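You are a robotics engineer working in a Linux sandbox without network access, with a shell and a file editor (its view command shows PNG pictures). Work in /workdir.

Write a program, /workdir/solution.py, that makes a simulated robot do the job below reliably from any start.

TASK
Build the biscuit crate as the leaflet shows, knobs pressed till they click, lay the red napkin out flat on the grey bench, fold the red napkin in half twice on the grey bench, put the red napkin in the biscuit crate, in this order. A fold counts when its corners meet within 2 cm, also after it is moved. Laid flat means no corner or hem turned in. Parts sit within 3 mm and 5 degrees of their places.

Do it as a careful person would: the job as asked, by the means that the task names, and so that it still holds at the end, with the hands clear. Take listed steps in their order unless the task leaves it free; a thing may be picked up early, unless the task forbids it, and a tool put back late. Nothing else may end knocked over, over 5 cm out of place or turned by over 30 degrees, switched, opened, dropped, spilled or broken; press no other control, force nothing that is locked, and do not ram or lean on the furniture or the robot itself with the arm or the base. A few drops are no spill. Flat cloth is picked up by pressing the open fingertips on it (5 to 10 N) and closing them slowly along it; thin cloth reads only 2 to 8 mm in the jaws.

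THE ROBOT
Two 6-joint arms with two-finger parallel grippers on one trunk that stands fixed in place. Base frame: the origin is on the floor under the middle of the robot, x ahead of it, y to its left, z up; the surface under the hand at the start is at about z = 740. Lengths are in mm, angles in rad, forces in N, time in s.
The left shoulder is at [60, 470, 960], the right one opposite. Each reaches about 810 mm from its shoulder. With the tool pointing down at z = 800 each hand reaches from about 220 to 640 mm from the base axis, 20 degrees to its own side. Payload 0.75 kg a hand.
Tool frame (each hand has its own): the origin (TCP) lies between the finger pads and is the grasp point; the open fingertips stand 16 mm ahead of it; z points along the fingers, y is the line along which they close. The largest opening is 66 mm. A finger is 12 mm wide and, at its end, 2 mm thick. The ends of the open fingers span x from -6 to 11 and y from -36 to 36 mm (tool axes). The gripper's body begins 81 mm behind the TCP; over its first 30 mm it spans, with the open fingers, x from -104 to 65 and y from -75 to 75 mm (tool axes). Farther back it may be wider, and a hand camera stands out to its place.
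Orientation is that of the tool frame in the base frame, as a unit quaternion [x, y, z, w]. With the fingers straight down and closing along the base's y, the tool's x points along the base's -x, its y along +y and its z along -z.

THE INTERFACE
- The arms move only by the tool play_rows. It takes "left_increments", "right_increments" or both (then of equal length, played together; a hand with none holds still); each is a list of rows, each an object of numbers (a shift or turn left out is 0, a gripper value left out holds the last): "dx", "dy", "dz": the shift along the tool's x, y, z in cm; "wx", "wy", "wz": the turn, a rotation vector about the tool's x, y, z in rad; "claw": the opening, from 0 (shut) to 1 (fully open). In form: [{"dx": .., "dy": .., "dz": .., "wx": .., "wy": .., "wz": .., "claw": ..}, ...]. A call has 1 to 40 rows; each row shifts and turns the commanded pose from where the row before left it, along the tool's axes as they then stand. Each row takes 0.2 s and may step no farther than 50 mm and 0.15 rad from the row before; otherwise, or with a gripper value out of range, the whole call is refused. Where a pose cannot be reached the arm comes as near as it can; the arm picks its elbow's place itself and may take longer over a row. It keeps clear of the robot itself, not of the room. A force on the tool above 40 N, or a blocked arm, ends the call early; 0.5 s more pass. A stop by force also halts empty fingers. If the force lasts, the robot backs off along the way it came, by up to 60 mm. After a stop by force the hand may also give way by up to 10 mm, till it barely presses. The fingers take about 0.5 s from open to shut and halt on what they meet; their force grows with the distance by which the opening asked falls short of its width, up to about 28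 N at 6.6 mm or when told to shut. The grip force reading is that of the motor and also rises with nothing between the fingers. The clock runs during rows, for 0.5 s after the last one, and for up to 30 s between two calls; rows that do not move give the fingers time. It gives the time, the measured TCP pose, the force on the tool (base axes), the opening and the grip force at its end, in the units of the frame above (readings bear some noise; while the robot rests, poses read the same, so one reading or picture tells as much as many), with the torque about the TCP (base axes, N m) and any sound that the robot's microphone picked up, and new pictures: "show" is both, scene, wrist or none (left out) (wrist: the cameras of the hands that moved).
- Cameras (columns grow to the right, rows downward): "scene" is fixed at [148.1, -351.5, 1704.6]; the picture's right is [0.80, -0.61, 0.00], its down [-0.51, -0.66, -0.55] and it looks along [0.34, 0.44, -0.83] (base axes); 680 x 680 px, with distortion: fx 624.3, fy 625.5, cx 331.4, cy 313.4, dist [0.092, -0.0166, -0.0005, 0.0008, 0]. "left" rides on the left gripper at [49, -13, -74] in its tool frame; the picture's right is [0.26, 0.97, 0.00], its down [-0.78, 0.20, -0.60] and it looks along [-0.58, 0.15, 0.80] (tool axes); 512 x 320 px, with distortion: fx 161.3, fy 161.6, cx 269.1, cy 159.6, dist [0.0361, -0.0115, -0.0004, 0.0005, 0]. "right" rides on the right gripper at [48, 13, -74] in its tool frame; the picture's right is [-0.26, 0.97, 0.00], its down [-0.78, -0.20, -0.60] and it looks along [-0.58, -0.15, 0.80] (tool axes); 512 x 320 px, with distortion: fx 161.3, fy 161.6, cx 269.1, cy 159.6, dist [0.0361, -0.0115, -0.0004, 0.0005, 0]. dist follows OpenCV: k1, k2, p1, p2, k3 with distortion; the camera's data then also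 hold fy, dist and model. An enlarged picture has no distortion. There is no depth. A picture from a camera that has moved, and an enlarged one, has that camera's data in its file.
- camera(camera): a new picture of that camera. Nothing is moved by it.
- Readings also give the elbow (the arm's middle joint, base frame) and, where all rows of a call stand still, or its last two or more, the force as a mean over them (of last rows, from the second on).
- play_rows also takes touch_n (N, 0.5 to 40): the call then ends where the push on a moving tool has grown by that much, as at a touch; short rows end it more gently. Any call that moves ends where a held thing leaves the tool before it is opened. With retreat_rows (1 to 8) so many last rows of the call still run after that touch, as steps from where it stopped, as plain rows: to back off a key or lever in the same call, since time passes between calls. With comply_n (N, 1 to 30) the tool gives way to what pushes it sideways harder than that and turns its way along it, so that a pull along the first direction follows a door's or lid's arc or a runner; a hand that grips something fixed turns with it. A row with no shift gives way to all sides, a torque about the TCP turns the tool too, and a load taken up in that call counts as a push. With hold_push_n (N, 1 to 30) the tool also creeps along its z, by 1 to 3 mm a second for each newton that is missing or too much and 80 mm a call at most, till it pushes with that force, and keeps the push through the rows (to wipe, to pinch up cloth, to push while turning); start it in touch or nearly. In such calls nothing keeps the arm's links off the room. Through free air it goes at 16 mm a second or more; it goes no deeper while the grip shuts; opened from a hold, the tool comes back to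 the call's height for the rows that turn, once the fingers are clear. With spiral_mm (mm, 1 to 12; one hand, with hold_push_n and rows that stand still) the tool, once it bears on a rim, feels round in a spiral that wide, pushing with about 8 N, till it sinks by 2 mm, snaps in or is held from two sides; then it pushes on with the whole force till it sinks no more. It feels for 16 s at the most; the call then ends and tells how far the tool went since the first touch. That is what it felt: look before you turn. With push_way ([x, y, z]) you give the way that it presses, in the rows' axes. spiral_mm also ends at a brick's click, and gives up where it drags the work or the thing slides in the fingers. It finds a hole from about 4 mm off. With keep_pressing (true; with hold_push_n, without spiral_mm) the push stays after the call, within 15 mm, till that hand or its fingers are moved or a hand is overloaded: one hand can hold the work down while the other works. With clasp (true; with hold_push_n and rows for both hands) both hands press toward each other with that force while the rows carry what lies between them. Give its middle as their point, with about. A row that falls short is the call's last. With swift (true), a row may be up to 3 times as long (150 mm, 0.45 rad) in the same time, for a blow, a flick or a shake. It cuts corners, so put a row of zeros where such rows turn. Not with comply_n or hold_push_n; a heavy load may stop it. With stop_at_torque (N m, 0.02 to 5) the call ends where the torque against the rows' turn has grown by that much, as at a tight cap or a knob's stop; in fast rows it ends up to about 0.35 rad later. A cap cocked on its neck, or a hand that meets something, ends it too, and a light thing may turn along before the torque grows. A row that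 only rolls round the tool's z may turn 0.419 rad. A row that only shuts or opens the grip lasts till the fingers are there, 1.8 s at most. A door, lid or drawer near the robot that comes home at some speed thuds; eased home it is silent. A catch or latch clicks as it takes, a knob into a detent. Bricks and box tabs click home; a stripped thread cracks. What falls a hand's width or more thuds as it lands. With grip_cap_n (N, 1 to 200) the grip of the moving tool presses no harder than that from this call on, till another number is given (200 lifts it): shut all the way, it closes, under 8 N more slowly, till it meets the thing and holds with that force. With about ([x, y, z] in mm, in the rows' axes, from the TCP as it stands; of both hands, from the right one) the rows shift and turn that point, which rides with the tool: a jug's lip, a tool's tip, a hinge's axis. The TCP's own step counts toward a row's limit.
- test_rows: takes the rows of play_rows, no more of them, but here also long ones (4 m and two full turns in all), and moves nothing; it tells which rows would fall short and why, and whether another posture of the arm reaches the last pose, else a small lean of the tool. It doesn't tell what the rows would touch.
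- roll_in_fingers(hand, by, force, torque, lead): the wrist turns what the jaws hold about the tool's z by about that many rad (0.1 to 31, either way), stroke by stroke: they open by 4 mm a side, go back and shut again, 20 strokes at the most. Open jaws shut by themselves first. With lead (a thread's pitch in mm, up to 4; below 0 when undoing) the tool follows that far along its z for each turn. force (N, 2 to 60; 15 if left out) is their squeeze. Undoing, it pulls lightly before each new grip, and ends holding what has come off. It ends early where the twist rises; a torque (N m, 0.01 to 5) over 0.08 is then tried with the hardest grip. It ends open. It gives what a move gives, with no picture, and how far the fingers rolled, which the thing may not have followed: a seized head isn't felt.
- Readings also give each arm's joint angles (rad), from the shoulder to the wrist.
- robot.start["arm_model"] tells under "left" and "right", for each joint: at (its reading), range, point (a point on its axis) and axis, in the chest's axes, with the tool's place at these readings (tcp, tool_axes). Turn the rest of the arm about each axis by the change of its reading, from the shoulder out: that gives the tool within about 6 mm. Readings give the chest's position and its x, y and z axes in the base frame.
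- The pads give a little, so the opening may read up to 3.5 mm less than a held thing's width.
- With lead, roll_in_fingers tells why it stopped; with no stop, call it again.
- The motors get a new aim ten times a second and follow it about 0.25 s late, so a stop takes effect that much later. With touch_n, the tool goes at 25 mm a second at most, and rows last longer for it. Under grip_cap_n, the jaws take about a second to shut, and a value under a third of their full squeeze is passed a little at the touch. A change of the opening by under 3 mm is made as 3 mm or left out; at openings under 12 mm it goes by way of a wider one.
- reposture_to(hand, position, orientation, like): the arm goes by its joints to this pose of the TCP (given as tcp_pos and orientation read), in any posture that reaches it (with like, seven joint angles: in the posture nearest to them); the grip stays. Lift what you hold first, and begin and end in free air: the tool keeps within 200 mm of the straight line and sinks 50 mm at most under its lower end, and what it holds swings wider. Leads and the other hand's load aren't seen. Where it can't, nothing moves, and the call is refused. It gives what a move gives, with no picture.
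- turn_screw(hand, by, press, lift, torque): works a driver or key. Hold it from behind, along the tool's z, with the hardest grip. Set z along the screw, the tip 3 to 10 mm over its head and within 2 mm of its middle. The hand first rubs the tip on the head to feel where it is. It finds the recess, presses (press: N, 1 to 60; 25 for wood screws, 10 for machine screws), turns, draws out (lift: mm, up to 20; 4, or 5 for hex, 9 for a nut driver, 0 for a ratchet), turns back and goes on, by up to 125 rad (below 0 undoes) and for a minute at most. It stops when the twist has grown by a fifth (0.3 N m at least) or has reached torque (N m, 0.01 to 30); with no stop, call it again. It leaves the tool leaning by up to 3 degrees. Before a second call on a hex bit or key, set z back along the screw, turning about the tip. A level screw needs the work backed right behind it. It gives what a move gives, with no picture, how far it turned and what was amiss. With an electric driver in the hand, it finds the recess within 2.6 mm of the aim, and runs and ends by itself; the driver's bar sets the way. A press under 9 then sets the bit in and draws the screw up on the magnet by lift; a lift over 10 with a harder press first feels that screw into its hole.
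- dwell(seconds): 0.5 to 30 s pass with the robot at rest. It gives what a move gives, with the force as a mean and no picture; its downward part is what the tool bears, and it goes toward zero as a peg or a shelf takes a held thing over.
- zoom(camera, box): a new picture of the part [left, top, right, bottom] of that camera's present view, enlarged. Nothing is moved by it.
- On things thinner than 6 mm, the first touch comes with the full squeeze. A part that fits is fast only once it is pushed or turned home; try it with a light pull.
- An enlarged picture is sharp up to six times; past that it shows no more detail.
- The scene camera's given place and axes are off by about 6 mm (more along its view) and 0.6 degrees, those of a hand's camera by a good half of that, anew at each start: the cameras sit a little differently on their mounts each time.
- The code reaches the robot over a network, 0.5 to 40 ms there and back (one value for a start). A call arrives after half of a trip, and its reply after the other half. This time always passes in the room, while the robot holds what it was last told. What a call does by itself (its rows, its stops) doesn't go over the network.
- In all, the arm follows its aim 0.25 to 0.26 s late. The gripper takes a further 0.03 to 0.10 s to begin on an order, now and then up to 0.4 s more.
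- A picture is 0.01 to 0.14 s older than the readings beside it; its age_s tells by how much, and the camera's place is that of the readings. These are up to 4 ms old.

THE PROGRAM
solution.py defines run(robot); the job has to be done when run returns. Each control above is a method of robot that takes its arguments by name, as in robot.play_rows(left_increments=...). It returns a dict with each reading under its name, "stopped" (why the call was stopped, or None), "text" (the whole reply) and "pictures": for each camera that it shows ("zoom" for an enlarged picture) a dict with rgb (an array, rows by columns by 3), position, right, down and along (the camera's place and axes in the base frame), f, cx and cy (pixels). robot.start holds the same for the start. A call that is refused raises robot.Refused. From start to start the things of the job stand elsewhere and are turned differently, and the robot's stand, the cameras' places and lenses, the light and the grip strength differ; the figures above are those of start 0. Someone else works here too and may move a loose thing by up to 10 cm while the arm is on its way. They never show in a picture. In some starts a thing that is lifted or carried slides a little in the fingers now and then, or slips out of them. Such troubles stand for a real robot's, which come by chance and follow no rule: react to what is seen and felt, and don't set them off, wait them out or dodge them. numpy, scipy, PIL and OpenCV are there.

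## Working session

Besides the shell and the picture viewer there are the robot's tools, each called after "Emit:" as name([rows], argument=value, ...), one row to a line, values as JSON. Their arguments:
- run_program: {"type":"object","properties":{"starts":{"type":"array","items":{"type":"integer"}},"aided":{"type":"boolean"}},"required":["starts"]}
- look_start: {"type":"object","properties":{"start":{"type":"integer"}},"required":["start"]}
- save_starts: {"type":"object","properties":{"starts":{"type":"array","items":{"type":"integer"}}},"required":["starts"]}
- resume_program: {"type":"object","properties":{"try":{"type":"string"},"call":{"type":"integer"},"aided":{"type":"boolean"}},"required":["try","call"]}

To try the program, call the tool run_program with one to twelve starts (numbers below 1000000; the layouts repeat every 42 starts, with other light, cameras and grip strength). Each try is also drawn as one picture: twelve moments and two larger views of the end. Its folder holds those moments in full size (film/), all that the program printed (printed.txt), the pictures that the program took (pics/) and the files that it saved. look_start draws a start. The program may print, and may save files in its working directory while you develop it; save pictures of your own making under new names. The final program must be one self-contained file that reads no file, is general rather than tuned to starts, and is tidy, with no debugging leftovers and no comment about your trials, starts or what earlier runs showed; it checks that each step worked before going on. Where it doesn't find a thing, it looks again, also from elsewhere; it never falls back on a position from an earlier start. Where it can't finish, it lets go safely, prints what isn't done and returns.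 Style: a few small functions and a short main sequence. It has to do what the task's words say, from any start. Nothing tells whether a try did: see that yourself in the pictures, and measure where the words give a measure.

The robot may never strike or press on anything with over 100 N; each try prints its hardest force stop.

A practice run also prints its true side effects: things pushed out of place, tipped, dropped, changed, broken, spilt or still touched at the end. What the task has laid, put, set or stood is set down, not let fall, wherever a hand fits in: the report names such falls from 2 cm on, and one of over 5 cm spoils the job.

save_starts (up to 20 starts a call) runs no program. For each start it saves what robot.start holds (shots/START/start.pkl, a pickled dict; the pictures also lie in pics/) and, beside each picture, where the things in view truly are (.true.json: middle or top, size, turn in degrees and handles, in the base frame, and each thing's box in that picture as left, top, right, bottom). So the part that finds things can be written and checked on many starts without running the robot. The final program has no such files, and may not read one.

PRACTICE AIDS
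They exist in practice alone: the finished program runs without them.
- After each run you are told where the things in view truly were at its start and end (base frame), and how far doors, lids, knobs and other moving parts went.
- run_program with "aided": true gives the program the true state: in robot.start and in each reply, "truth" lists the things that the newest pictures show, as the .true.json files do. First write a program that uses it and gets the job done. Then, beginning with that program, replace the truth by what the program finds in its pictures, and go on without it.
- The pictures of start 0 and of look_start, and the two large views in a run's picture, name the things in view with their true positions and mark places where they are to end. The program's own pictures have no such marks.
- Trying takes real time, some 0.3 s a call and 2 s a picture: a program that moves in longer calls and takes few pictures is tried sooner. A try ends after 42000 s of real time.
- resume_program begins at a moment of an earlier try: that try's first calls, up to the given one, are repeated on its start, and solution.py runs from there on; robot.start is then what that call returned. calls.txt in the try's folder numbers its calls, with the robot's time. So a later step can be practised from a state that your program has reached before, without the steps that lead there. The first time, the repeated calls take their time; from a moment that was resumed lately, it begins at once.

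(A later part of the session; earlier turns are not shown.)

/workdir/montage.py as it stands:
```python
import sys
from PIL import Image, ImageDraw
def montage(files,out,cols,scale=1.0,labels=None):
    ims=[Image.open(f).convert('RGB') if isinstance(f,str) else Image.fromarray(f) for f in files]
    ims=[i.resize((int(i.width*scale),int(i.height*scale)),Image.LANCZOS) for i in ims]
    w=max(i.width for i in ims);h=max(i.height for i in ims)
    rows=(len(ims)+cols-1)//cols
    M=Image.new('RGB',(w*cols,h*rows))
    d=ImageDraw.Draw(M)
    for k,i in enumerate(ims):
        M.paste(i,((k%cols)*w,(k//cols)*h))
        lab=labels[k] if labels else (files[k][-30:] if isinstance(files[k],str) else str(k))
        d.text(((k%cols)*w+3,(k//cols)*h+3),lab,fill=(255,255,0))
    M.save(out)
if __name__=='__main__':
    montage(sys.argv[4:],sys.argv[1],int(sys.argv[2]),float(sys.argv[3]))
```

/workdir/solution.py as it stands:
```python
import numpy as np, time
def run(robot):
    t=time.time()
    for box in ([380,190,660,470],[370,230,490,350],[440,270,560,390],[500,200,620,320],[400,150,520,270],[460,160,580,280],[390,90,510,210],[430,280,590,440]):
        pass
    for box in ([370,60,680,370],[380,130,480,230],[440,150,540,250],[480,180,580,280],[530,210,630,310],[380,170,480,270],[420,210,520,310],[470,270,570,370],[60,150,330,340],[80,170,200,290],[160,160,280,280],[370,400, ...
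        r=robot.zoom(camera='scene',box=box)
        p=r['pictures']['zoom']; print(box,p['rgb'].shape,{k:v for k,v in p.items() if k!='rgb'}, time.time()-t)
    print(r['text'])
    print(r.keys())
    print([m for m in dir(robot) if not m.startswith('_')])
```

```bash
cd /workdir; ls runs/004_start7 runs/004_start7/pics; cat runs/004_start7/calls.txt | head; python3 montage.py tmp/m1.png 3 0.95 $(ls runs/004_start7/pics/*zoom*.png | head -6);  python3 montage.py tmp/m2.png 3 0.95 $(ls runs/004_start7/pics/*zoom*.png | tail -6)
```

```text
runs/004_start7:
calls.txt
film
film.png
pics
printed.txt
solution.py

runs/004_start7/pics:
000_left.json
000_left.png
000_right.json
000_right.png
000_scene.json
000_scene.png
001_zoom.json
001_zoom.png
002_zoom.json
002_zoom.png
003_zoom.json
003_zoom.png
004_zoom.json
004_zoom.png
005_zoom.json
005_zoom.png
006_zoom.json
006_zoom.png
007_zoom.json
007_zoom.png
008_zoom.json
008_zoom.png
009_zoom.json
009_zoom.png
010_zoom.json
010_zoom.png
011_zoom.json
011_zoom.png
012_zoom.json
012_zoom.png
1 0.0 s zoom
2 0.1 s zoom
3 0.1 s zoom
4 0.1 s zoom
5 0.1 s zoom
6 0.1 s zoom
7 0.1 s zoom
8 0.1 s zoom
9 0.2 s zoom
10 0.2 s zoom
```

View /workdir/tmp/m1.png

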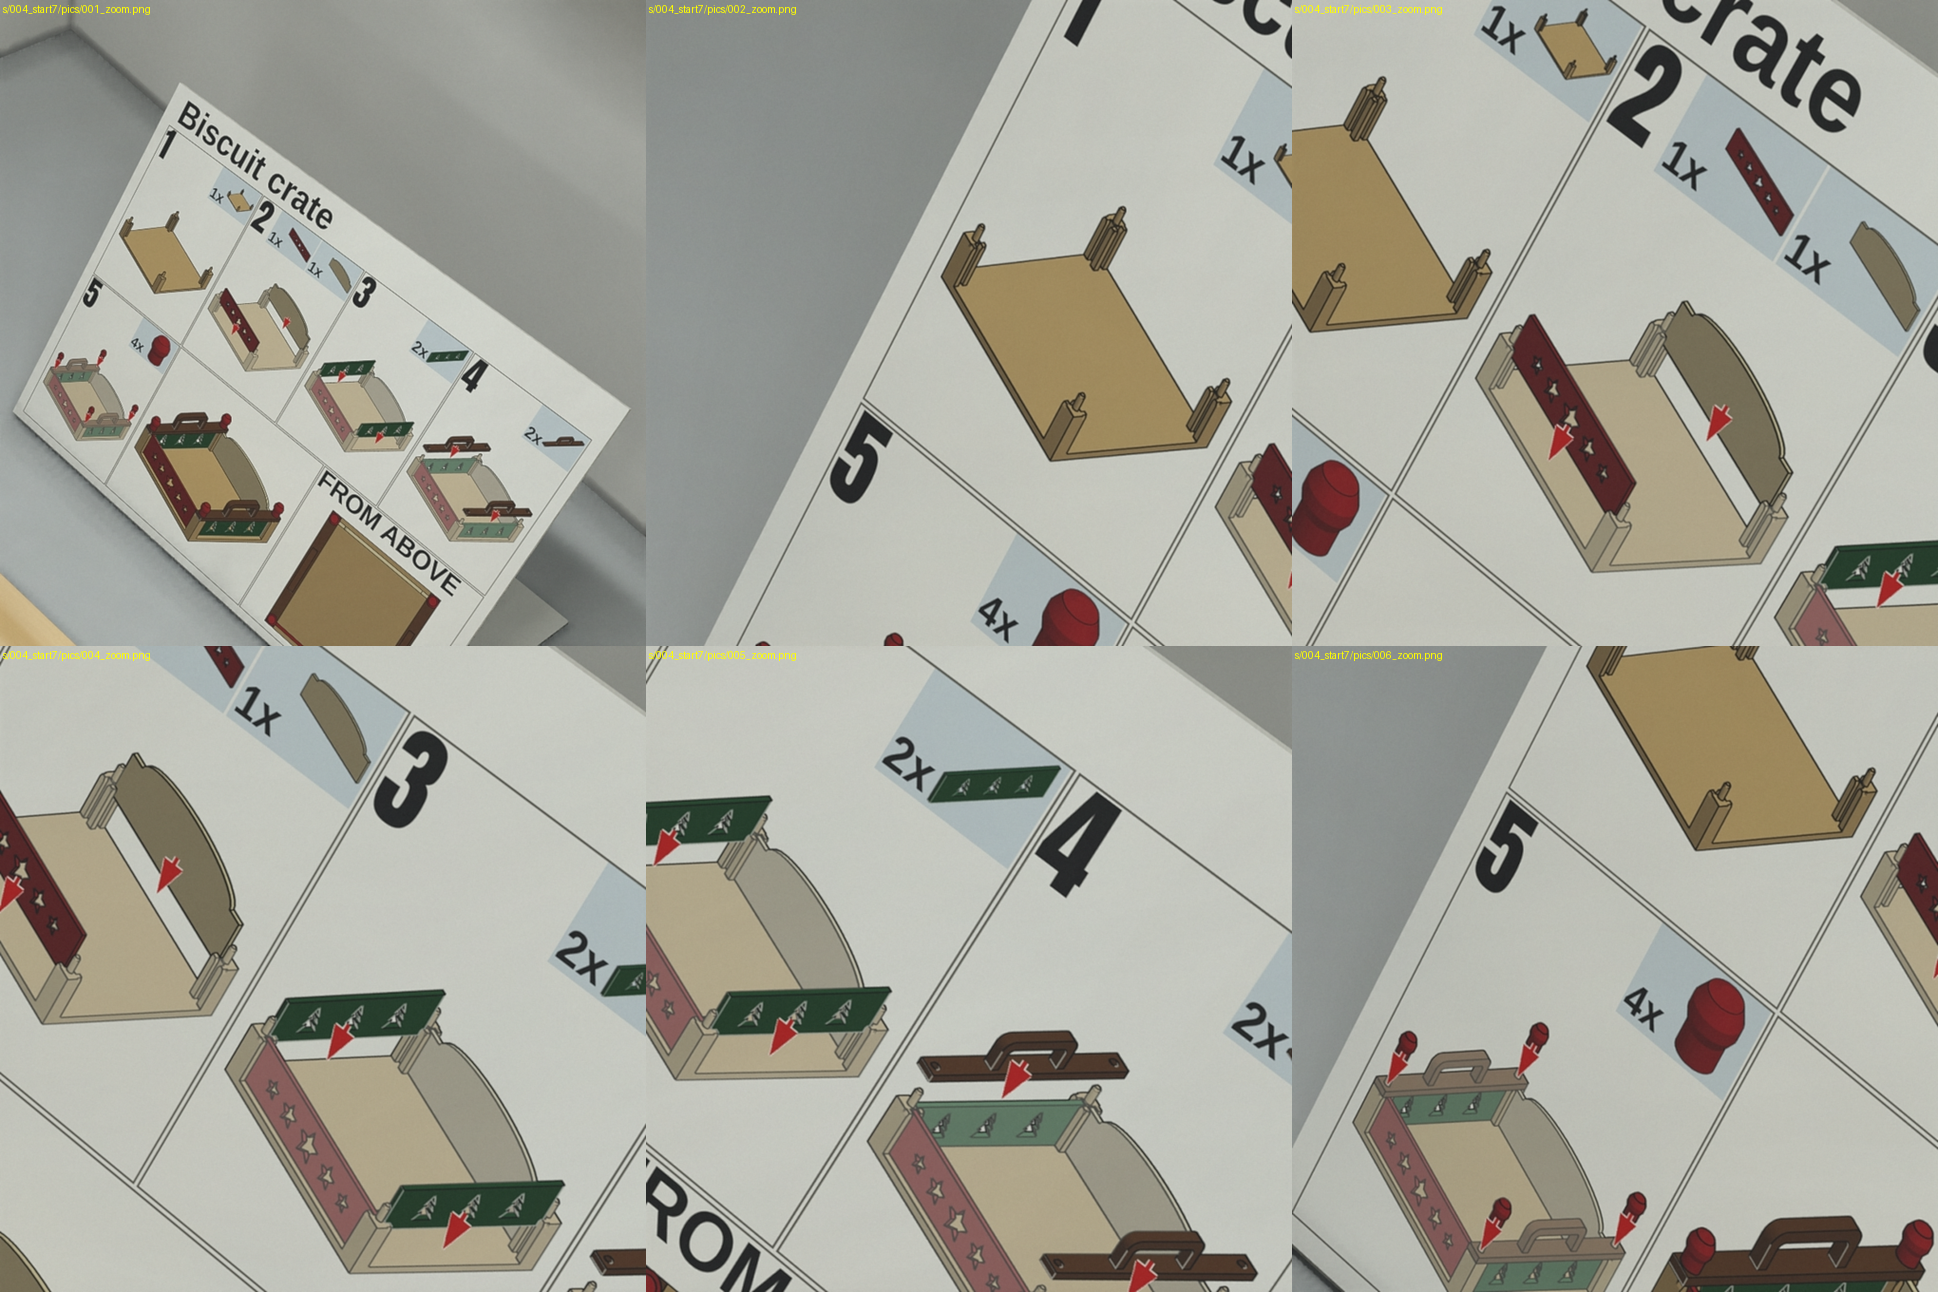

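View /workdir/tmp/m2.png

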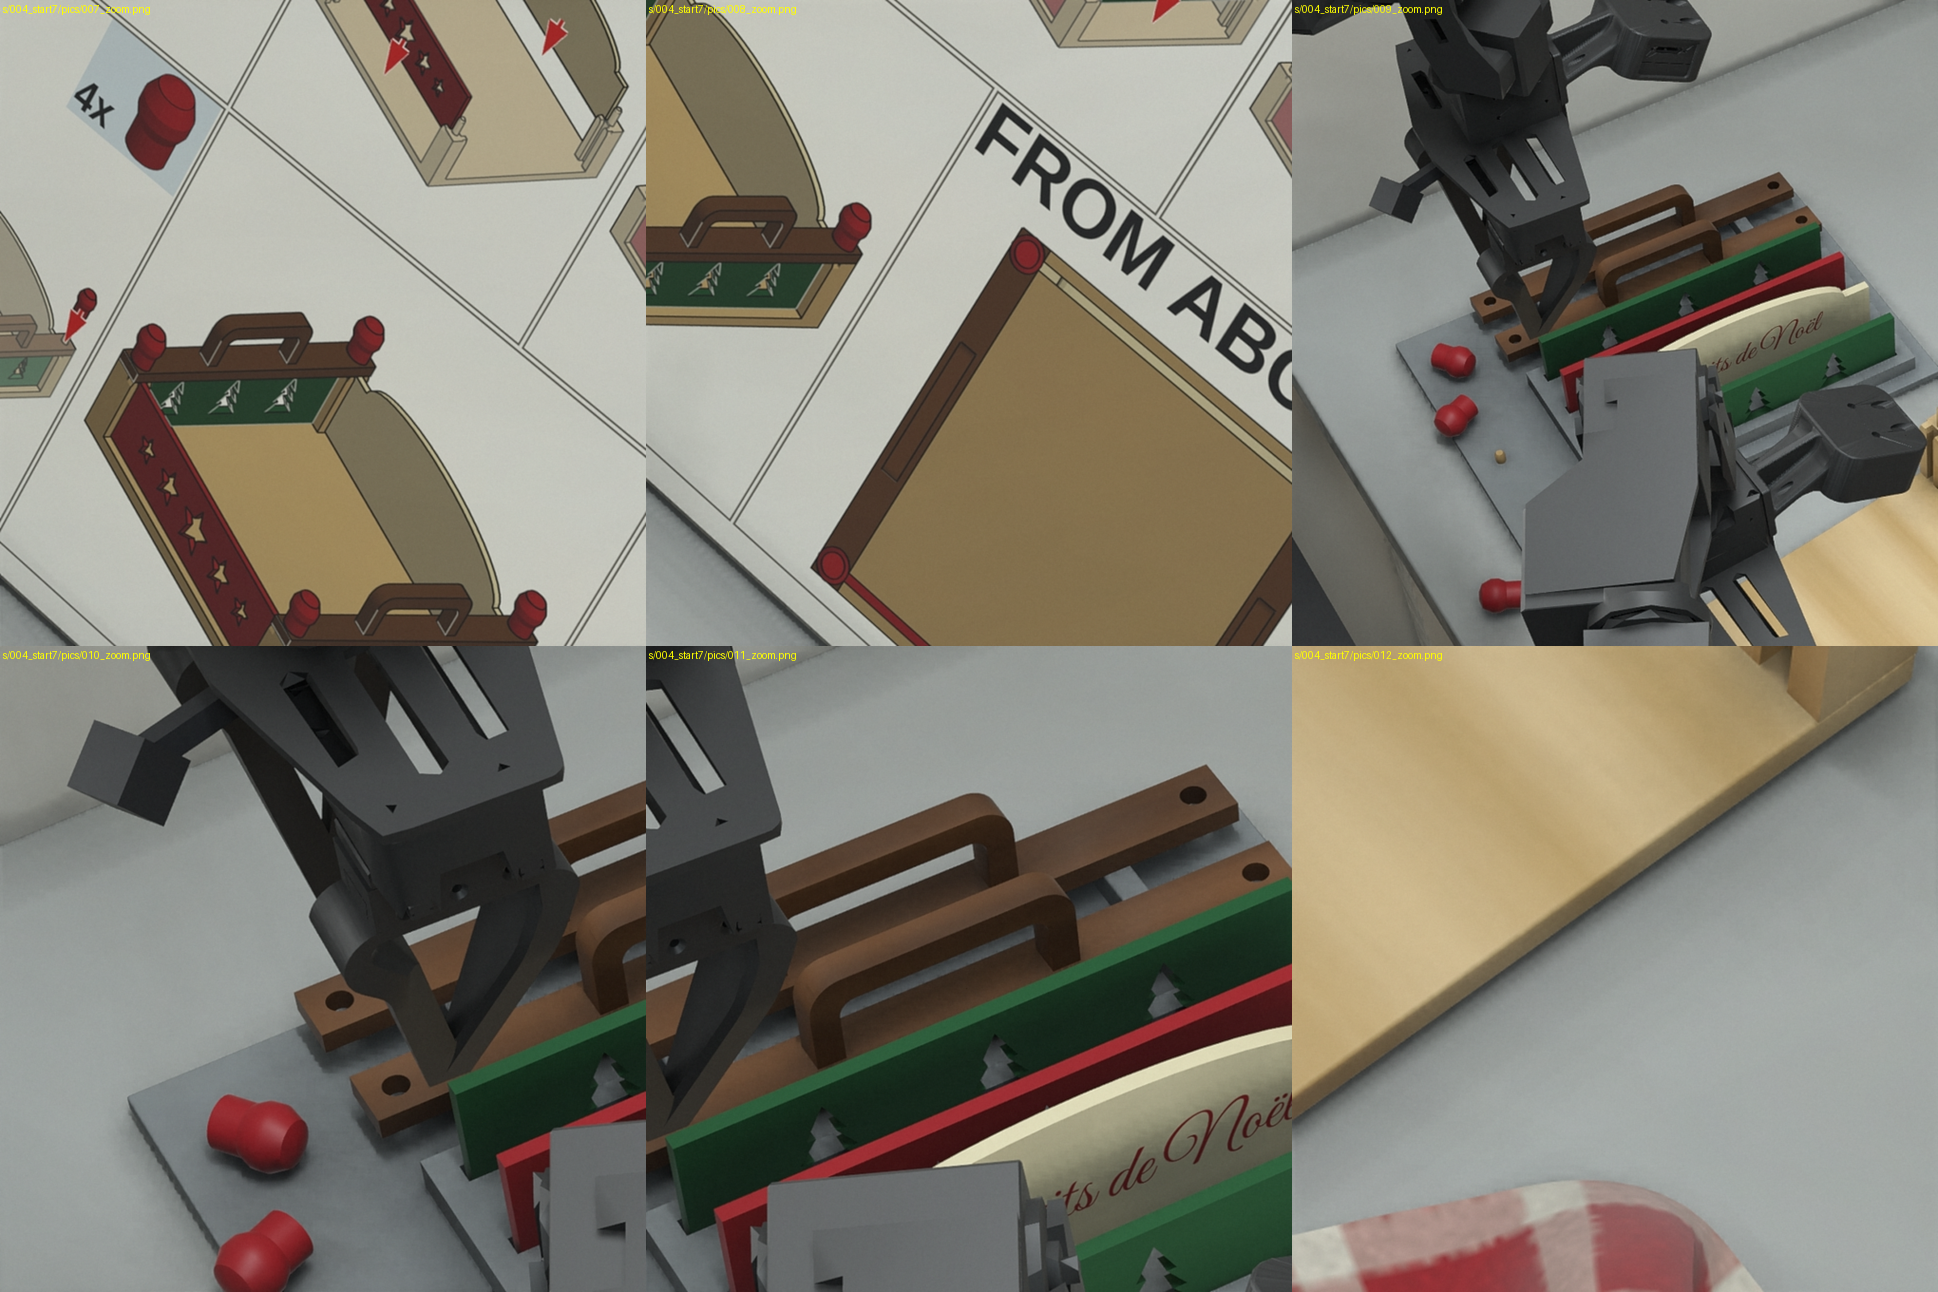

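```bash
cd /workdir; python3 - <<'E'
import json,pickle,numpy as np
for s in range(45):
    T={}
    for cam in ('scene','left','right'):
        for x in json.load(open(f'shots/{s}/pics/000_{cam}.true.json'))['things']:
            T[(x['name'],tuple(x.get('centre',x.get('top'))))]=x
    T=list(T.values())
    g=lambda n:[x for x in T if x['name']==n]
    c=json.load(open(f'shots/{s}/pics/000_scene.json'))
    b=g('crate base')[0]; bo=g('crate parts board'); n=g('red napkin')[0]; lf=g('biscuit crate leaflet')
    f=lambda x:'%d,%d,%d'%(x['centre'][0],x['centre'][1],x['yaw'])
    d=np.hypot
    print(s,'cam %d,%d,%d f%d'%(*c['position'],c['f']),'base',f(b),'board',f(bo[0]) if bo else None,'nap %d,%d %.2f'%(*n['centre'][:2],n['lies_open']),'lf',f(lf[0]) if lf else None, 'kn',' '.join('%d,%d,%d/%d'%(k['centre'][0],k['centre'][1],k['yaw'],k['tilt']) for k in g('red corner knob')), set(x['name'] for x in T)-{'crate base','crate parts board','red napkin','biscuit crate leaflet','red corner knob','green fir side','red star side','cream arched side','handle rail','grey bench','biscuit crate'} or '', g('grey bench')[0]['top'] if g('grey bench')[0]['top']!=[645,30,740] else '')
E
```

```text
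0 cam 148,-351,1704 f624 base 485,131,-85 board 459,422,-88 nap 483,-229 0.25 lf None kn 265,328,56/82 301,440,31/85 288,263,-155/82 348,335,-107/82  
1 cam -354,-787,2136 f964 base 428,26,-88 board 461,403,-86 nap 483,-229 0.25 lf None kn 303,522,95/82 303,435,140/81 284,374,58/82 369,271,-51/104  
2 cam -48,-840,2260 f964 base 460,90,-100 board 450,390,-90 nap 483,-229 0.25 lf None kn 286,512,104/82 305,384,51/82 274,318,-160/81 280,243,-152/82  
3 cam 212,-701,1920 f964 base 493,64,-78 board 450,390,-90 nap 428,-245 0.35 lf None kn 303,489,-78/82 277,421,149/100 320,347,-102/82 268,248,-119/84  
4 cam 245,-996,1601 f964 base 402,104,-93 board 450,390,-90 nap 483,-229 0.25 lf None kn 310,470,-90/0 364,251,-106/81 300,333,-122/82 302,524,61/81  
5 cam -121,-1051,2033 f964 base 435,98,-83 board 445,387,-87 nap 483,-229 0.25 lf 765,154,-85 kn 309,509,95/82 305,441,-124/82 259,345,161/81 330,303,-12/82  
6 cam 132,-642,1950 f948 base 427,42,-91 board 450,390,-90 nap 483,-229 0.25 lf None kn 310,470,-90/0 280,520,84/82 337,377,-105/82 275,308,-123/82  
7 cam 56,-627,1921 f932 base 476,62,-84 board None nap 425,-206 0.35 lf None kn 361,208,-113/82 282,258,-77/82 343,455,124/88 320,407,24/88  
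8 cam -8,-625,1920 f891 base 453,37,-94 board 450,390,-90 nap 412,-228 0.34 lf None kn 321,252,-108/82 309,559,-146/82 310,363,-90/0 310,310,-90/0  
9 cam 84,-596,1964 f904 base 463,80,-98 board 447,394,-93 nap 483,-229 0.25 lf None kn 268,470,-178/82 308,428,-93/0 290,337,-26/82 316,277,-80/82  
10 cam -119,-860,2204 f964 base 442,86,-74 board 456,383,-91 nap 438,-242 0.29 lf None kn 317,466,-91/0 311,435,64/81 334,359,-72/82 289,521,74/82  
11 cam -359,-779,2080 f964 base 474,113,-98 board 464,436,-86 nap 440,-150 0.30 lf None kn 316,535,38/73 283,464,68/82 277,413,69/82 319,327,-81/82  [645.0, 80.0, 740.0]
12 cam -50,-502,1974 f870 base 414,117,-93 board 473,395,-95 nap 432,-273 0.25 lf None kn 275,500,-144/82 355,409,-101/82 279,346,164/82 286,292,69/82  
13 cam 88,-659,1923 f939 base 464,87,-101 board 474,422,-90 nap 483,-229 0.25 lf None kn 296,506,-63/82 282,429,-5/82 377,285,-68/82 286,331,159/81  
14 cam 193,-507,1622 f686 base 452,79,-91 board 465,401,-92 nap 435,-220 0.36 lf None kn 328,534,70/0 331,336,-90/82 350,376,-148/82 275,390,-146/82  
15 cam -312,-656,1653 f842 base 454,101,-78 board 467,388,-89 nap 439,-211 0.36 lf None kn 291,499,-162/100 326,414,-89/0 327,360,-89/0 343,290,4/82  
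16 cam -237,-622,1758 f817 base 457,93,-81 board None nap 443,-265 0.29 lf None kn 265,424,-172/82 291,516,-15/82 339,390,-54/81 300,259,-113/0  
17 cam -23,-485,1979 f835 base 476,106,-83 board 450,390,-90 nap 434,-215 0.35 lf None kn 310,324,-47/82 304,263,-62/82 273,356,-155/81 270,420,171/82  
18 cam -543,-791,1957 f964 base 475,59,-89 board 459,393,-84 nap 444,-237 0.32 lf None kn 297,482,-33/82 267,439,-53/82 308,364,156/81 284,276,171/81  
19 cam -212,-765,1620 f840 base 437,102,-106 board 450,390,-90 nap 420,-253 0.29 lf None kn 299,479,-13/82 261,425,164/82 310,363,-90/0 254,345,-25/83  
20 cam -206,-627,1778 f842 base 462,97,-90 board 447,387,-90 nap 483,-229 0.25 lf None kn 309,520,24/82 291,257,-85/82 277,328,-136/162 335,393,11/82  
21 cam 190,-371,1717 f660 base 463,107,-102 board 472,403,-93 nap 435,-221 0.23 lf None kn 276,482,-126/82 333,436,-93/0 345,508,115/82 343,376,171/82  
22 cam -1,-964,2169 f964 base 481,47,-86 board 452,413,-92 nap 483,-229 0.25 lf None kn 341,517,17/82 282,369,142/125 333,344,16/82 309,257,-137/82  
23 cam 121,-355,1707 f623 base 407,86,-82 board 454,410,-88 nap 483,-229 0.25 lf None kn 332,494,-11/81 261,403,144/82 315,378,-88/0 331,318,-163/82  
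24 cam -477,-996,1844 f964 base 417,35,-92 board 442,405,-84 nap 420,-233 0.32 lf None kn 295,471,-84/0 292,245,-91/84 293,433,163/82 311,312,-84/0  
25 cam 208,-398,1707 f668 base 408,79,-85 board 459,390,-91 nap 427,-213 0.28 lf None kn 274,461,-146/82 330,488,-62/82 334,373,-59/82 275,355,82/82  
26 cam 43,-628,1916 f896 base 446,95,-90 board 450,390,-90 nap 414,-251 0.31 lf None kn 310,470,-90/0 310,417,-90/0 278,513,-180/82 272,318,147/0  
27 cam 281,317,1860 f705 base 496,105,-106 board 453,397,-87 nap 429,-221 0.38 lf None kn 269,515,-31/84 312,418,-87/0 315,364,-87/0 340,330,40/82  
28 cam -282,-964,2049 f964 base 404,66,-82 board 450,390,-90 nap 483,-229 0.25 lf None kn 303,518,125/81 259,400,147/83 407,263,155/82 331,325,142/82  
29 cam 60,-594,1941 f879 base 446,82,-92 board 450,390,-90 nap 433,-210 0.33 lf None kn 310,470,-90/0 418,258,-155/82 324,391,116/82 310,310,-90/0  
30 cam -236,-483,1846 f819 base 470,69,-78 board 459,386,-95 nap 437,-222 0.36 lf None kn 307,478,-160/79 290,445,158/81 318,370,-95/0 303,270,-100/0  
31 cam 260,-410,1720 f709 base 446,48,-85 board 463,403,-85 nap 483,-229 0.25 lf None kn 318,493,93/81 321,417,-85/0 311,372,109/82 276,320,-139/82  
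32 cam -62,-555,1886 f844 base 493,104,-88 board 448,471,-91 nap 422,-213 0.34 lf None kn 293,552,8/89 309,501,-91/0 308,447,-91/0 290,381,-26/82  [645.0, 80.0, 740.0]
33 cam 139,-682,1914 f964 base 443,49,-91 board 458,384,-93 nap 444,-263 0.33 lf None kn 289,529,155/82 275,422,147/82 317,363,-93/0 277,286,-175/82  
34 cam 348,-635,1508 f767 base 490,48,-100 board 470,379,-89 nap 483,-229 0.25 lf None kn 283,494,36/82 327,439,80/82 292,372,148/0 331,298,-89/0  
35 cam 98,-656,1919 f932 base 489,43,-85 board 460,398,-90 nap 483,-229 0.25 lf None kn 320,478,-90/0 282,516,93/82 285,259,-166/82 331,408,82/82  
36 cam -365,-1053,1864 f964 base 430,54,-111 board 450,390,-90 nap 435,-219 0.34 lf None kn 297,308,26/82 285,261,-15/82 267,405,-137/82 499,269,-71/122  
37 cam -520,-1006,1760 f964 base 442,73,-83 board 450,390,-90 nap 483,-229 0.25 lf None kn 321,556,177/83 276,496,172/164 292,259,-169/82 344,355,-13/81  
38 cam -38,-745,1759 f871 base 494,142,-96 board 467,417,-90 nap 413,-216 0.32 lf None kn 271,471,142/82 337,460,113/82 327,389,-90/0 285,310,11/82  
39 cam -50,-552,1939 f863 base 436,73,-72 board 462,391,-91 nap 483,-229 0.25 lf None kn 308,548,-102/82 343,425,-16/81 343,367,112/82 284,294,38/82  
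40 cam -256,-601,1756 f818 base 426,28,-82 board 459,402,-90 nap 410,-219 0.34 lf None kn 277,485,-171/82 267,349,45/84 319,376,-90/0 328,238,64/83  
41 cam 206,-398,1663 f659 base 496,184,-92 board 443,462,-86 nap 421,-200 0.33 lf None kn 293,559,-94/82 292,444,-136/82 318,286,168/82 321,400,-76/82  [645.0, 80.0, 740.0]
42 cam -51,-539,1936 f841 base 485,131,-85 board 459,422,-88 nap 483,-229 0.25 lf None kn 265,328,56/82 301,440,31/85 288,263,-155/82 348,335,-107/82  
43 cam 42,-660,1902 f899 base 428,26,-88 board 461,403,-86 nap 483,-229 0.25 lf None kn 303,522,95/82 303,435,140/81 284,374,58/82 369,271,-51/104  
44 cam -169,-968,2095 f964 base 460,90,-100 board 450,390,-90 nap 483,-229 0.25 lf None kn 286,512,104/82 305,383,51/82 274,318,-160/81 280,243,-152/82  
```

```bash
cd /workdir; cat > exp0.py <<'E'
import numpy as np, time, os, pickle, sys
from scipy.spatial.transform import Rotation as Rot
np.set_printoptions(precision=1,suppress=True,linewidth=200)
def pose(r,h): return np.array(r[h+'_tcp_pos'],float), Rot.from_quat(r[h+'_orientation']).as_matrix()
def rows(p0,R0,p1,R1,step=30,ang=0.1,claw=None):
    w=Rot.from_matrix(R0.T@R1).as_rotvec()
    n=max(1,int(np.ceil(max(np.linalg.norm(p1-p0)/step,np.linalg.norm(w)/ang))))
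    out=[];R=R0
    for i in range(n):
        d=R.T@(p1-p0)/n/10
        row=dict(dx=d[0],dy=d[1],dz=d[2],wx=w[0]/n,wy=w[1]/n,wz=w[2]/n)
        if claw is not None: row['claw']=claw
        out.append({k:float(v) for k,v in row.items()}); R=R@Rot.from_rotvec(w/n).as_matrix()
    return out
DOWN=np.diag([-1.,1,-1])
def Rz(a): return Rot.from_euler('z',a,degrees=True).as_matrix()
def Ry(a): return Rot.from_euler('y',a,degrees=True).as_matrix()
def Rx(a): return Rot.from_euler('x',a,degrees=True).as_matrix()
def run(robot):
    print(os.getcwd(), os.listdir('.')[:10], sys.version)
    r=robot.start
    cmd={h:pose(r,h) for h in ('left','right')}
    t0=time.time()
    def rep(r,h,tag):
        p,R=pose(r,h); print(tag,'t',r['clock'],'real %.1f'%(time.time()-t0),h,'p',p,'err',p-cmd[h][0],'rot err',np.degrees(Rot.from_matrix(R@cmd[h][1].T).as_rotvec()),'F',r[h+'_wrist_force'],r['stopped'],r[h+'_joint angles'],r[h+'_width'])
    def go(h,p,R,**k):
        p=np.array(p,float)
        rr=rows(*cmd[h],p,R,claw=k.pop('claw',None)); cmd[h]=(p,R)
        r=robot.play_rows(**{h+'_increments':rr},**k); rep(r,h,'go'); return r
    r=go('right',[300,-400,1000],DOWN); print(r['text'])
    for i in range(3):
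        r=robot.play_rows(right_increments=[{'dx':0}]); rep(r,'right','zero')
    r=robot.dwell(seconds=2); rep(r,'right','dwell');print(r['text'])
    for i in range(6):
        r=go('right',cmd['right'][0]+[1,0,0],DOWN)
    for i in range(6):
        r=go('right',cmd['right'][0]+[-1,0,0],DOWN)
    for i in range(6):
        r=go('right',cmd['right'][0]+[0,1,0],DOWN)
    for i in range(6):
        r=go('right',cmd['right'][0]+[0,0,1],DOWN)
    for i in range(6):
        r=go('right',cmd['right'][0]+[0,0,-1],DOWN)
    r=go('left',[450,560,950],Rz(-60)@DOWN,show='both')
    r=go('left',[450,400,900],Rz(90)@DOWN,show='both')
    robot.zoom(camera='left',box=[150,0,400,200])
    r=go('left',[400,200,900],Rz(0)@DOWN,show='both')
    r=go('left',[400,200,900],Rz(0)@DOWN,show='both',claw=0)
    r=go('left',[400,200,900],Rz(0)@DOWN,show='both',claw=0.3)
    print(robot.test_rows(left_increments=rows(*cmd['left'],np.array([620,-50,830.]),DOWN)))
E
cp exp0.py solution.py
```

```text
(no output)
```

Emit:
run_program(starts=[0])

```text
start 0: the program ran to its end; ended at 44 s after 42 calls; force stops 0; side effects: none; picture: runs/005_start0/film.png
truly, at the start (base frame, mm): crate base middle [485.0, 131.0, 779.0], turned -85.0 degrees; green fir side middle [483.0, 437.0, 773.0], turned 2.0 degrees; red star side middle [484.0, 402.0, 773.0], turned 2.0 degrees; cream arched side middle [485.0, 367.0, 784.0], turned 2.0 degrees; green fir side middle [486.0, 333.0, 773.0], turned 2.0 degrees; handle rail middle [481.0, 518.0, 781.0], turned 2.0 degrees; handle rail middle [482.0, 475.0, 781.0], turned 2.0 degrees; red corner knob middle [265.0, 328.0, 751.0], turned 56.0 degrees; red corner knob middle [301.0, 440.0, 759.0], turned 31.0 degrees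; red corner knob middle [288.0, 263.0, 751.0], turned -155.0 degrees; red corner knob middle [348.0, 335.0, 759.0], turned -107.0 degrees; red napkin middle [483.0, -229.0, 757.0], its own corners [[441.0, -255.0, 740.0], [388.0, -229.0, 757.0], [434.0, -199.0, 771.0], [572.0, -304.0, 741.0]], 25% lying open; grey bench top [645.0, 30.0, 740.0], turned 90.0 degrees; biscuit crate top [485.0, 131.0, 749.0], turned -85.0 degrees; crate parts board middle [459.0, 422.0, 750.0], turned -88.0 degrees
truly, at the end (base frame, mm): crate base middle [485.0, 131.0, 779.0], turned -85.0 degrees; green fir side middle [483.0, 437.0, 773.0], turned 2.0 degrees; red star side middle [484.0, 402.0, 773.0], turned 2.0 degrees; cream arched side middle [485.0, 367.0, 784.0], turned 2.0 degrees; green fir side middle [486.0, 333.0, 773.0], turned 2.0 degrees; handle rail middle [481.0, 518.0, 781.0], turned 2.0 degrees; handle rail middle [482.0, 475.0, 781.0], turned 2.0 degrees; red corner knob middle [265.0, 328.0, 751.0], turned 56.0 degrees; red corner knob middle [301.0, 440.0, 759.0], turned 31.0 degrees; red corner knob middle [288.0, 263.0, 751.0], turned -155.0 degrees; red corner knob middle [348.0, 335.0, 759.0], turned -107.0 degrees; red napkin middle [483.0, -229.0, 757.0], its own corners [[441.0, -255.0, 740.0], [388.0, -229.0, 757.0], [434.0, -199.0, 771.0], [572.0, -304.0, 741.0]], 25% lying open; grey bench top [645.0, 30.0, 740.0], turned 90.0 degrees; biscuit crate top [485.0, 131.0, 749.0], turned -85.0 degrees; crate parts board middle [459.0, 422.0, 750.0], turned -88.0 degrees; biscuit crate leaflet middle [800.0, 100.0, 873.0], turned -89.0 degrees
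 err [0.3 0.6 0. ] F [-1.8, 0.0, -6.8] None [0.302, -0.332, 0.0, 2.115, 0.009, 1.368, 0.298] 66.0
go t 24.8 real 16.3 right p [ 297.5 -394.4 1000.9] err [-2.5 -0.4 -5.1] rot err [0.3 0.8 0. ] F [-1.8, -0.6, -6.4] None [0.302, -0.333, 0.0, 2.114, 0.009, 1.374, 0.298] 66.0
go t 25.5 real 16.8 right p [ 297.7 -394.3 1001.2] err [-2.3 -0.3 -3.8] rot err [0.3 0.8 0. ] F [-2.0, 0.1, -3.9] None [0.302, -0.333, 0.0, 2.112, 0.009, 1.374, 0.298] 66.0
go t 26.2 real 17.2 right p [ 297.9 -394.3 1001.4] err [-2.1 -0.3 -2.6] rot err [0.3 0.7 0. ] F [-0.9, 0.0, -3.0] None [0.3, -0.333, 0.0, 2.112, 0.009, 1.374, 0.298] 66.0
go t 26.9 real 17.7 right p [ 298.8 -394.  1001.4] err [-1.2  0.  -1.6] rot err [0.5 0.5 0. ] F [2.1, -0.3, 0.9] None [0.3, -0.333, 0.0, 2.112, 0.009, 1.368, 0.298] 66.0
go t 27.6 real 18.1 right p [ 298.9 -393.9 1001.4] err [-1.1  0.1 -0.6] rot err [0.5 0.5 0. ] F [2.6, 0.0, 0.6] None [0.302, -0.333, 0.0, 2.112, 0.009, 1.368, 0.298] 66.0
go t 28.4 real 18.8 right p [ 299.6 -393.6 1001.4] err [-0.4  0.4  0.4] rot err [0.5 0.2 0. ] F [4.0, 1.8, 3.0] None [0.302, -0.333, 0.0, 2.112, 0.009, 1.365, 0.298] 66.0
go t 29.1 real 19.2 right p [ 300.4 -393.6 1001.2] err [0.4 0.4 1.2] rot err [0.5 0.  0. ] F [4.0, 2.3, 3.6] None [0.3, -0.333, 0.0, 2.112, 0.009, 1.361, 0.298] 66.0
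go t 31.8 real 21.5 left p [446.5 557.5 949.6] err [-3.5 -2.5 -0.4] rot err [-0.5  0.4  0.3] F [-10.1, -2.6, -2.2] None [-0.227, 0.185, 0.0, 1.707, 0.007, 1.26, -1.271] 66.0
go t 37.7 real 25.7 left p [450.4 401.2 903.4] err [0.4 1.2 3.4] rot err [-0.3 -0.3  0.1] F [-0.5, -0.2, 3.3] None [0.171, 0.234, 0.0, 1.803, 0.007, 1.098, 1.74] 66.0
go t 41.5 real 28.8 left p [400.9 201.9 900.4] err [0.9 1.9 0.4] rot err [0.1 0.1 0.6] F [-9.2, 7.0, -1.8] None [0.667, 0.353, 0.0, 1.632, 0.0, 1.159, 0.677] 66.0
go t 42.6 real 30.1 left p [401.2 200.7 900.6] err [1.2 0.7 0.6] rot err [0.1 0.  0.5] F [-6.1, 4.8, -0.1] None [0.668, 0.354, 0.0, 1.628, 0.0, 1.161, 0.674] 0.0
go t 43.6 real 31.2 left p [401.3 200.6 900.5] err [1.3 0.6 0.5] rot err [0.1 0.  0.3] F [-1.9, 2.5, 0.9] None [0.668, 0.356, 0.0, 1.628, 0.0, 1.161, 0.674] 20.0
{'stopped': None, 'text': 'left hand would fall short: row 6, 7, 8, 9, 10, 11, 12 (row 6: the arm is stretched; short by 5.0 mm and 0.0 rad; no clear posture reaches the last pose from here)', 'left hand would fall short': 'row 6, 7, 8, 9, 10, 11, 12 (row 6: the arm is stretched; short by 5.0 mm and 0.0 rad; no clear posture reaches the last pose from here)', 'pictures': {}}
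```

```bash
cd /workdir; d=$(ls -d runs/* | tail -1); cat $d/printed.txt; ls $d/pics
```

```text
/workdir/runs/005_start0 ['.link', 'solution.py', 'printed.txt', 'pics'] 3.13.15 (main, Aug  5 2026, 12:25:43) [GCC 15.3.0]
go t 2.7 real 1.7 right p [ 302.2 -396.5  998.6] err [ 2.2  3.5 -1.4] rot err [0.5 0.1 0.2] F [8.8, 3.1, 2.1] None [0.29, -0.326, 0.0, 2.115, 0.007, 1.353, 0.284] 66.0
clock: 2.7
left_tcp_pos: [346.4, 299.8, 1085.0]
left_orientation: [0.0, 1.0, 0.003, -0.004]
left_wrist_force: [1.1, 0.2, 0.4]
left_torque: [0.09, 0.05, 0.03]
left_width: 66.0
left_grasp_force: 0.1
left_joint angles: [0.536, -0.079, 0.0, 1.58, 0.0, 1.653, 0.534]
left_elbow: [90.8, 452.1, 1264.2]
right_tcp_pos: [302.2, -396.5, 998.6]
right_orientation: [-0.002, 1.0, 0.004, -0.001]
right_wrist_force: [8.8, 3.1, 2.1]
right_torque: [-0.02, -0.27, 0.01]
right_width: 66.0
right_grasp_force: 0.2
right_joint angles: [0.29, -0.326, 0.0, 2.115, 0.007, 1.353, 0.284]
right_elbow: [22.0, -481.1, 1262.9]
right joints allow a turn about the tool's z of: [2.793, -3.316]
chest position: [0.0, 0.2, 959.9]
chest axes: [[1.0, 0.0, 0.0], [0.0, 1.0, 0.0], [0.0, 0.0, 1.0]]
zero t 3.5 real 2.2 right p [ 301.7 -397.6  998.4] err [ 1.7  2.4 -1.6] rot err [0.3 0.1 0. ] F [8.3, 3.7, 2.0] None [0.284, -0.328, 0.0, 2.119, 0.009, 1.353, 0.281] 66.0
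zero t 4.2 real 2.6 right p [ 301.6 -397.6  998.3] err [ 1.6  2.4 -1.7] rot err [0.3 0.2 0. ] F [8.6, 3.6, 2.4] None [0.284, -0.33, 0.0, 2.119, 0.009, 1.353, 0.281] 66.0
zero t 4.9 real 3.1 right p [ 301.4 -397.7  998.2] err [ 1.4  2.3 -1.8] rot err [0.3 0.2 0. ] F [8.4, 3.9, 1.5] None [0.284, -0.33, 0.0, 2.119, 0.009, 1.353, 0.281] 66.0
dwell t 7.4 real 4.5 right p [ 300.6 -398.   998. ] err [ 0.6  2.  -2. ] rot err [0.3 0.2 0. ] F [7.2, 2.2, 1.0] None [0.284, -0.33, 0.0, 2.121, 0.009, 1.354, 0.281] 66.0
clock: 7.4
left_tcp_pos: [346.5, 299.8, 1084.9]
left_orientation: [0.0, 1.0, 0.003, -0.004]
left_wrist_force: [1.2, 0.0, -0.3]
left_mean force: [0.18, -0.34, 0.62]
left_torque: [0.09, 0.02, 0.02]
left_width: 66.0
left_grasp_force: 0.0
left_joint angles: [0.536, -0.079, 0.0, 1.58, 0.002, 1.651, 0.534]
left_elbow: [90.8, 452.1, 1264.2]
right_tcp_pos: [300.6, -398.0, 998.0]
right_orientation: [0.0, 1.0, 0.003, -0.002]
right_wrist_force: [7.2, 2.2, 1.0]
right_mean force: [7.57, 3.17, 0.68]
right_torque: [-0.03, -0.22, -0.01]
right_width: 66.0
right_grasp_force: 0.2
right_joint angles: [0.284, -0.33, 0.0, 2.121, 0.009, 1.354, 0.281]
right_elbow: [20.9, -481.0, 1263.0]
chest position: [0.0, 0.2, 959.9]
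chest axes: [[1.0, 0.0, 0.0], [0.0, 1.0, 0.0], [0.0, 0.0, 1.0]]
go t 8.1 real 5.2 right p [ 301.  -398.5  997.9] err [ 0.   1.5 -2.1] rot err [0.5 0.3 0. ] F [3.4, 1.6, -1.1] None [0.283, -0.33, 0.0, 2.121, 0.009, 1.354, 0.279] 66.0
go t 8.9 real 5.7 right p [ 301.  -398.7  998. ] err [-1.   1.3 -2. ] rot err [0.5 0.3 0. ] F [3.3, 1.8, -1.7] None [0.281, -0.33, 0.0, 2.121, 0.009, 1.354, 0.279] 66.0
go t 9.6 real 6.2 right p [ 301.1 -399.4  998.3] err [-1.9  0.6 -1.7] rot err [0.5 0.2 0. ] F [0.3, 0.7, -3.2] None [0.278, -0.332, 0.0, 2.121, 0.009, 1.354, 0.276] 66.0
go t 10.3 real 6.7 right p [ 301.3 -399.7  998.4] err [-2.7  0.3 -1.6] rot err [0.5 0.2 0. ] F [-3.0, 0.1, -4.0] None [0.276, -0.332, 0.0, 2.121, 0.009, 1.354, 0.274] 66.0
go t 11.0 real 7.1 right p [ 301.5 -399.7  998.6] err [-3.5  0.3 -1.4] rot err [0.5 0.2 0. ] F [-5.3, -2.0, -4.5] None [0.276, -0.332, 0.0, 2.121, 0.009, 1.354, 0.274] 66.0
go t 11.8 real 7.6 right p [ 302.3 -399.8  999.6] err [-3.7  0.2 -0.4] rot err [0.5 0.  0. ] F [-7.6, -0.4, -4.2] None [0.276, -0.332, 0.0, 2.117, 0.009, 1.354, 0.272] 66.0
go t 12.5 real 8.0 right p [ 302.5 -399.7  999.8] err [-2.5  0.3 -0.2] rot err [0.5 0.  0. ] F [-6.2, -0.9, -4.9] None [0.276, -0.332, 0.0, 2.115, 0.009, 1.354, 0.272] 66.0
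go t 13.2 real 8.7 right p [ 302.6 -399.7  999.9] err [-1.4  0.3 -0.1] rot err [0.5 0.  0. ] F [-1.5, -0.1, -0.3] None [0.276, -0.332, 0.0, 2.115, 0.009, 1.354, 0.272] 66.0
go t 13.9 real 9.2 right p [ 302.6 -399.7  999.9] err [-0.4  0.3 -0.1] rot err [ 0.5 -0.1  0. ] F [1.7, -0.3, 0.2] None [0.276, -0.332, 0.0, 2.115, 0.009, 1.354, 0.272] 66.0
go t 14.6 real 9.6 right p [ 302.6 -399.7  999.9] err [ 0.6  0.3 -0.1] rot err [ 0.5 -0.1  0. ] F [3.0, 0.2, 0.3] None [0.276, -0.332, 0.0, 2.115, 0.009, 1.354, 0.272] 66.0
go t 15.4 real 10.1 right p [ 302.5 -399.7  999.8] err [ 1.5  0.3 -0.2] rot err [0.5 0.  0. ] F [6.2, 2.3, 2.1] None [0.276, -0.332, 0.0, 2.115, 0.009, 1.354, 0.272] 66.0
go t 16.1 real 10.5 right p [ 302.2 -399.5  999.7] err [ 2.2  0.5 -0.3] rot err [0.5 0.  0. ] F [6.8, -0.3, 1.1] None [0.276, -0.332, 0.0, 2.115, 0.009, 1.354, 0.274] 66.0
go t 16.8 real 11.0 right p [ 302.2 -399.2  999.2] err [ 2.2 -0.2 -0.8] rot err [0.5 0.  0. ] F [6.6, 1.8, 0.7] None [0.278, -0.332, 0.0, 2.117, 0.009, 1.356, 0.274] 66.0
go t 17.5 real 11.4 right p [ 301.5 -397.9  999.4] err [ 1.5  0.1 -0.6] rot err [0.5 0.1 0. ] F [4.5, 1.0, 0.4] None [0.283, -0.332, 0.0, 2.117, 0.009, 1.356, 0.281] 66.0
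go t 18.2 real 12.1 right p [ 301.2 -396.9  999.4] err [ 1.2  0.1 -0.6] rot err [0.5 0.1 0.1] F [4.4, 0.3, 0.4] None [0.288, -0.332, 0.0, 2.117, 0.009, 1.356, 0.284] 66.0
go t 19.0 real 12.5 right p [ 300.8 -396.   999.5] err [ 0.8  0.  -0.5] rot err [0.5 0.1 0.1] F [2.4, 0.3, -1.4] None [0.291, -0.332, 0.0, 2.117, 0.009, 1.356, 0.288] 66.0
go t 19.7 real 13.0 right p [ 300.6 -395.   999.5] err [ 0.6  0.  -0.5] rot err [0.5 0.1 0.1] F [1.8, -0.5, -1.4] None [0.295, -0.332, 0.0, 2.117, 0.009, 1.356, 0.291] 66.0
go t 20.4 real 13.4 right p [ 300.4 -394.2  999.6] err [ 0.4 -0.2 -0.4] rot err [0.5 0.1 0.1] F [2.5, 0.1, 1.9] None [0.298, -0.332, 0.0, 2.117, 0.009, 1.356, 0.295] 66.0
go t 21.1 real 13.9 right p [ 300.3 -394.   999.5] err [ 0.3  0.  -1.5] rot err [0.5 0.1 0.1] F [3.9, -0.4, -0.7] None [0.3, -0.332, 0.0, 2.117, 0.009, 1.356, 0.297] 66.0
go t 21.9 real 14.3 right p [ 299.9 -393.8  999.5] err [-0.1  0.2 -2.5] rot err [0.5 0.1 0. ] F [2.4, -0.6, -1.7] None [0.3, -0.332, 0.0, 2.117, 0.009, 1.358, 0.297] 66.0
go t 22.6 real 14.8 right p [ 299.2 -393.8  999.6] err [-0.8  0.2 -3.4] rot err [0.5 0.3 0. ] F [0.9, 0.4, -3.6] None [0.3, -0.332, 0.0, 2.117, 0.009, 1.36, 0.297] 66.0
go t 23.3 real 15.4 right p [ 298.7 -393.9  999.7] err [-1.3  0.1 -4.3] rot err [0.3 0.5 0. ] F [-1.6, -1.6, -6.1] None [0.3, -0.332, 0.0, 2.117, 0.009, 1.363, 0.298] 66.0
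go t 24.0 real 15.9 right p [ 298.2 -394.3 1000.1] err [-1.8 -0.3 -4.9] rot err [0.3 0.6 0. ] F [-1.8, 0.0, -6.8] None [0.302, -0.332, 0.0, 2.115, 0.009, 1.368, 0.298] 66.0
go t 24.8 real 16.3 right p [ 297.5 -394.4 1000.9] err [-2.5 -0.4 -5.1] rot err [0.3 0.8 0. ] F [-1.8, -0.6, -6.4] None [0.302, -0.333, 0.0, 2.114, 0.009, 1.374, 0.298] 66.0
go t 25.5 real 16.8 right p [ 297.7 -394.3 1001.2] err [-2.3 -0.3 -3.8] rot err [0.3 0.8 0. ] F [-2.0, 0.1, -3.9] None [0.302, -0.333, 0.0, 2.112, 0.009, 1.374, 0.298] 66.0
go t 26.2 real 17.2 right p [ 297.9 -394.3 1001.4] err [-2.1 -0.3 -2.6] rot err [0.3 0.7 0. ] F [-0.9, 0.0, -3.0] None [0.3, -0.333, 0.0, 2.112, 0.009, 1.374, 0.298] 66.0
go t 26.9 real 17.7 right p [ 298.8 -394.  1001.4] err [-1.2  0.  -1.6] rot err [0.5 0.5 0. ] F [2.1, -0.3, 0.9] None [0.3, -0.333, 0.0, 2.112, 0.009, 1.368, 0.298] 66.0
go t 27.6 real 18.1 right p [ 298.9 -393.9 1001.4] err [-1.1  0.1 -0.6] rot err [0.5 0.5 0. ] F [2.6, 0.0, 0.6] None [0.302, -0.333, 0.0, 2.112, 0.009, 1.368, 0.298] 66.0
go t 28.4 real 18.8 right p [ 299.6 -393.6 1001.4] err [-0.4  0.4  0.4] rot err [0.5 0.2 0. ] F [4.0, 1.8, 3.0] None [0.302, -0.333, 0.0, 2.112, 0.009, 1.365, 0.298] 66.0
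go t 29.1 real 19.2 right p [ 300.4 -393.6 1001.2] err [0.4 0.4 1.2] rot err [0.5 0.  0. ] F [4.0, 2.3, 3.6] None [0.3, -0.333, 0.0, 2.112, 0.009, 1.361, 0.298] 66.0
go t 31.8 real 21.5 left p [446.5 557.5 949.6] err [-3.5 -2.5 -0.4] rot err [-0.5  0.4  0.3] F [-10.1, -2.6, -2.2] None [-0.227, 0.185, 0.0, 1.707, 0.007, 1.26, -1.271] 66.0
go t 37.7 real 25.7 left p [450.4 401.2 903.4] err [0.4 1.2 3.4] rot err [-0.3 -0.3  0.1] F [-0.5, -0.2, 3.3] None [0.171, 0.234, 0.0, 1.803, 0.007, 1.098, 1.74] 66.0
go t 41.5 real 28.8 left p [400.9 201.9 900.4] err [0.9 1.9 0.4] rot err [0.1 0.1 0.6] F [-9.2, 7.0, -1.8] None [0.667, 0.353, 0.0, 1.632, 0.0, 1.159, 0.677] 66.0
go t 42.6 real 30.1 left p [401.2 200.7 900.6] err [1.2 0.7 0.6] rot err [0.1 0.  0.5] F [-6.1, 4.8, -0.1] None [0.668, 0.354, 0.0, 1.628, 0.0, 1.161, 0.674] 0.0
go t 43.6 real 31.2 left p [401.3 200.6 900.5] err [1.3 0.6 0.5] rot err [0.1 0.  0.3] F [-1.9, 2.5, 0.9] None [0.668, 0.356, 0.0, 1.628, 0.0, 1.161, 0.674] 20.0
{'stopped': None, 'text': 'left hand would fall short: row 6, 7, 8, 9, 10, 11, 12 (row 6: the arm is stretched; short by 5.0 mm and 0.0 rad; no clear posture reaches the last pose from here)', 'left hand would fall short': 'row 6, 7, 8, 9, 10, 11, 12 (row 6: the arm is stretched; short by 5.0 mm and 0.0 rad; no clear posture reaches the last pose from here)', 'pictures': {}}
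000_left.json
000_left.png
000_right.json
000_right.png
000_scene.json
000_scene.png
041_left.json
041_left.png
041_scene.json
041_scene.png
042_left.json
042_left.png
042_scene.json
042_scene.png
043_zoom.json
043_zoom.png
044_left.json
044_left.png
044_scene.json
044_scene.png
045_left.json
045_left.png
045_scene.json
045_scene.png
046_left.json
046_left.png
046_scene.json
046_scene.png
```

```bash
cd /workdir; d=runs/005_start0/pics; python3 montage.py tmp/m1.png 2 1.8 $d/041_left.png $d/042_left.png $d/043_zoom.png $d/044_left.png $d/045_left.png $d/046_left.png; cat $d/043_zoom.json
```

```text
{"position": [463.5, 352.9, 976.7], "right": [-0.9657, -0.2595, -0.0028], "down": [-0.211, 0.7788, 0.5907], "along": [-0.1512, 0.5711, -0.8068], "f": 263.7, "cx": 246.9, "cy": 254.1, "age_s": 0.035}
```

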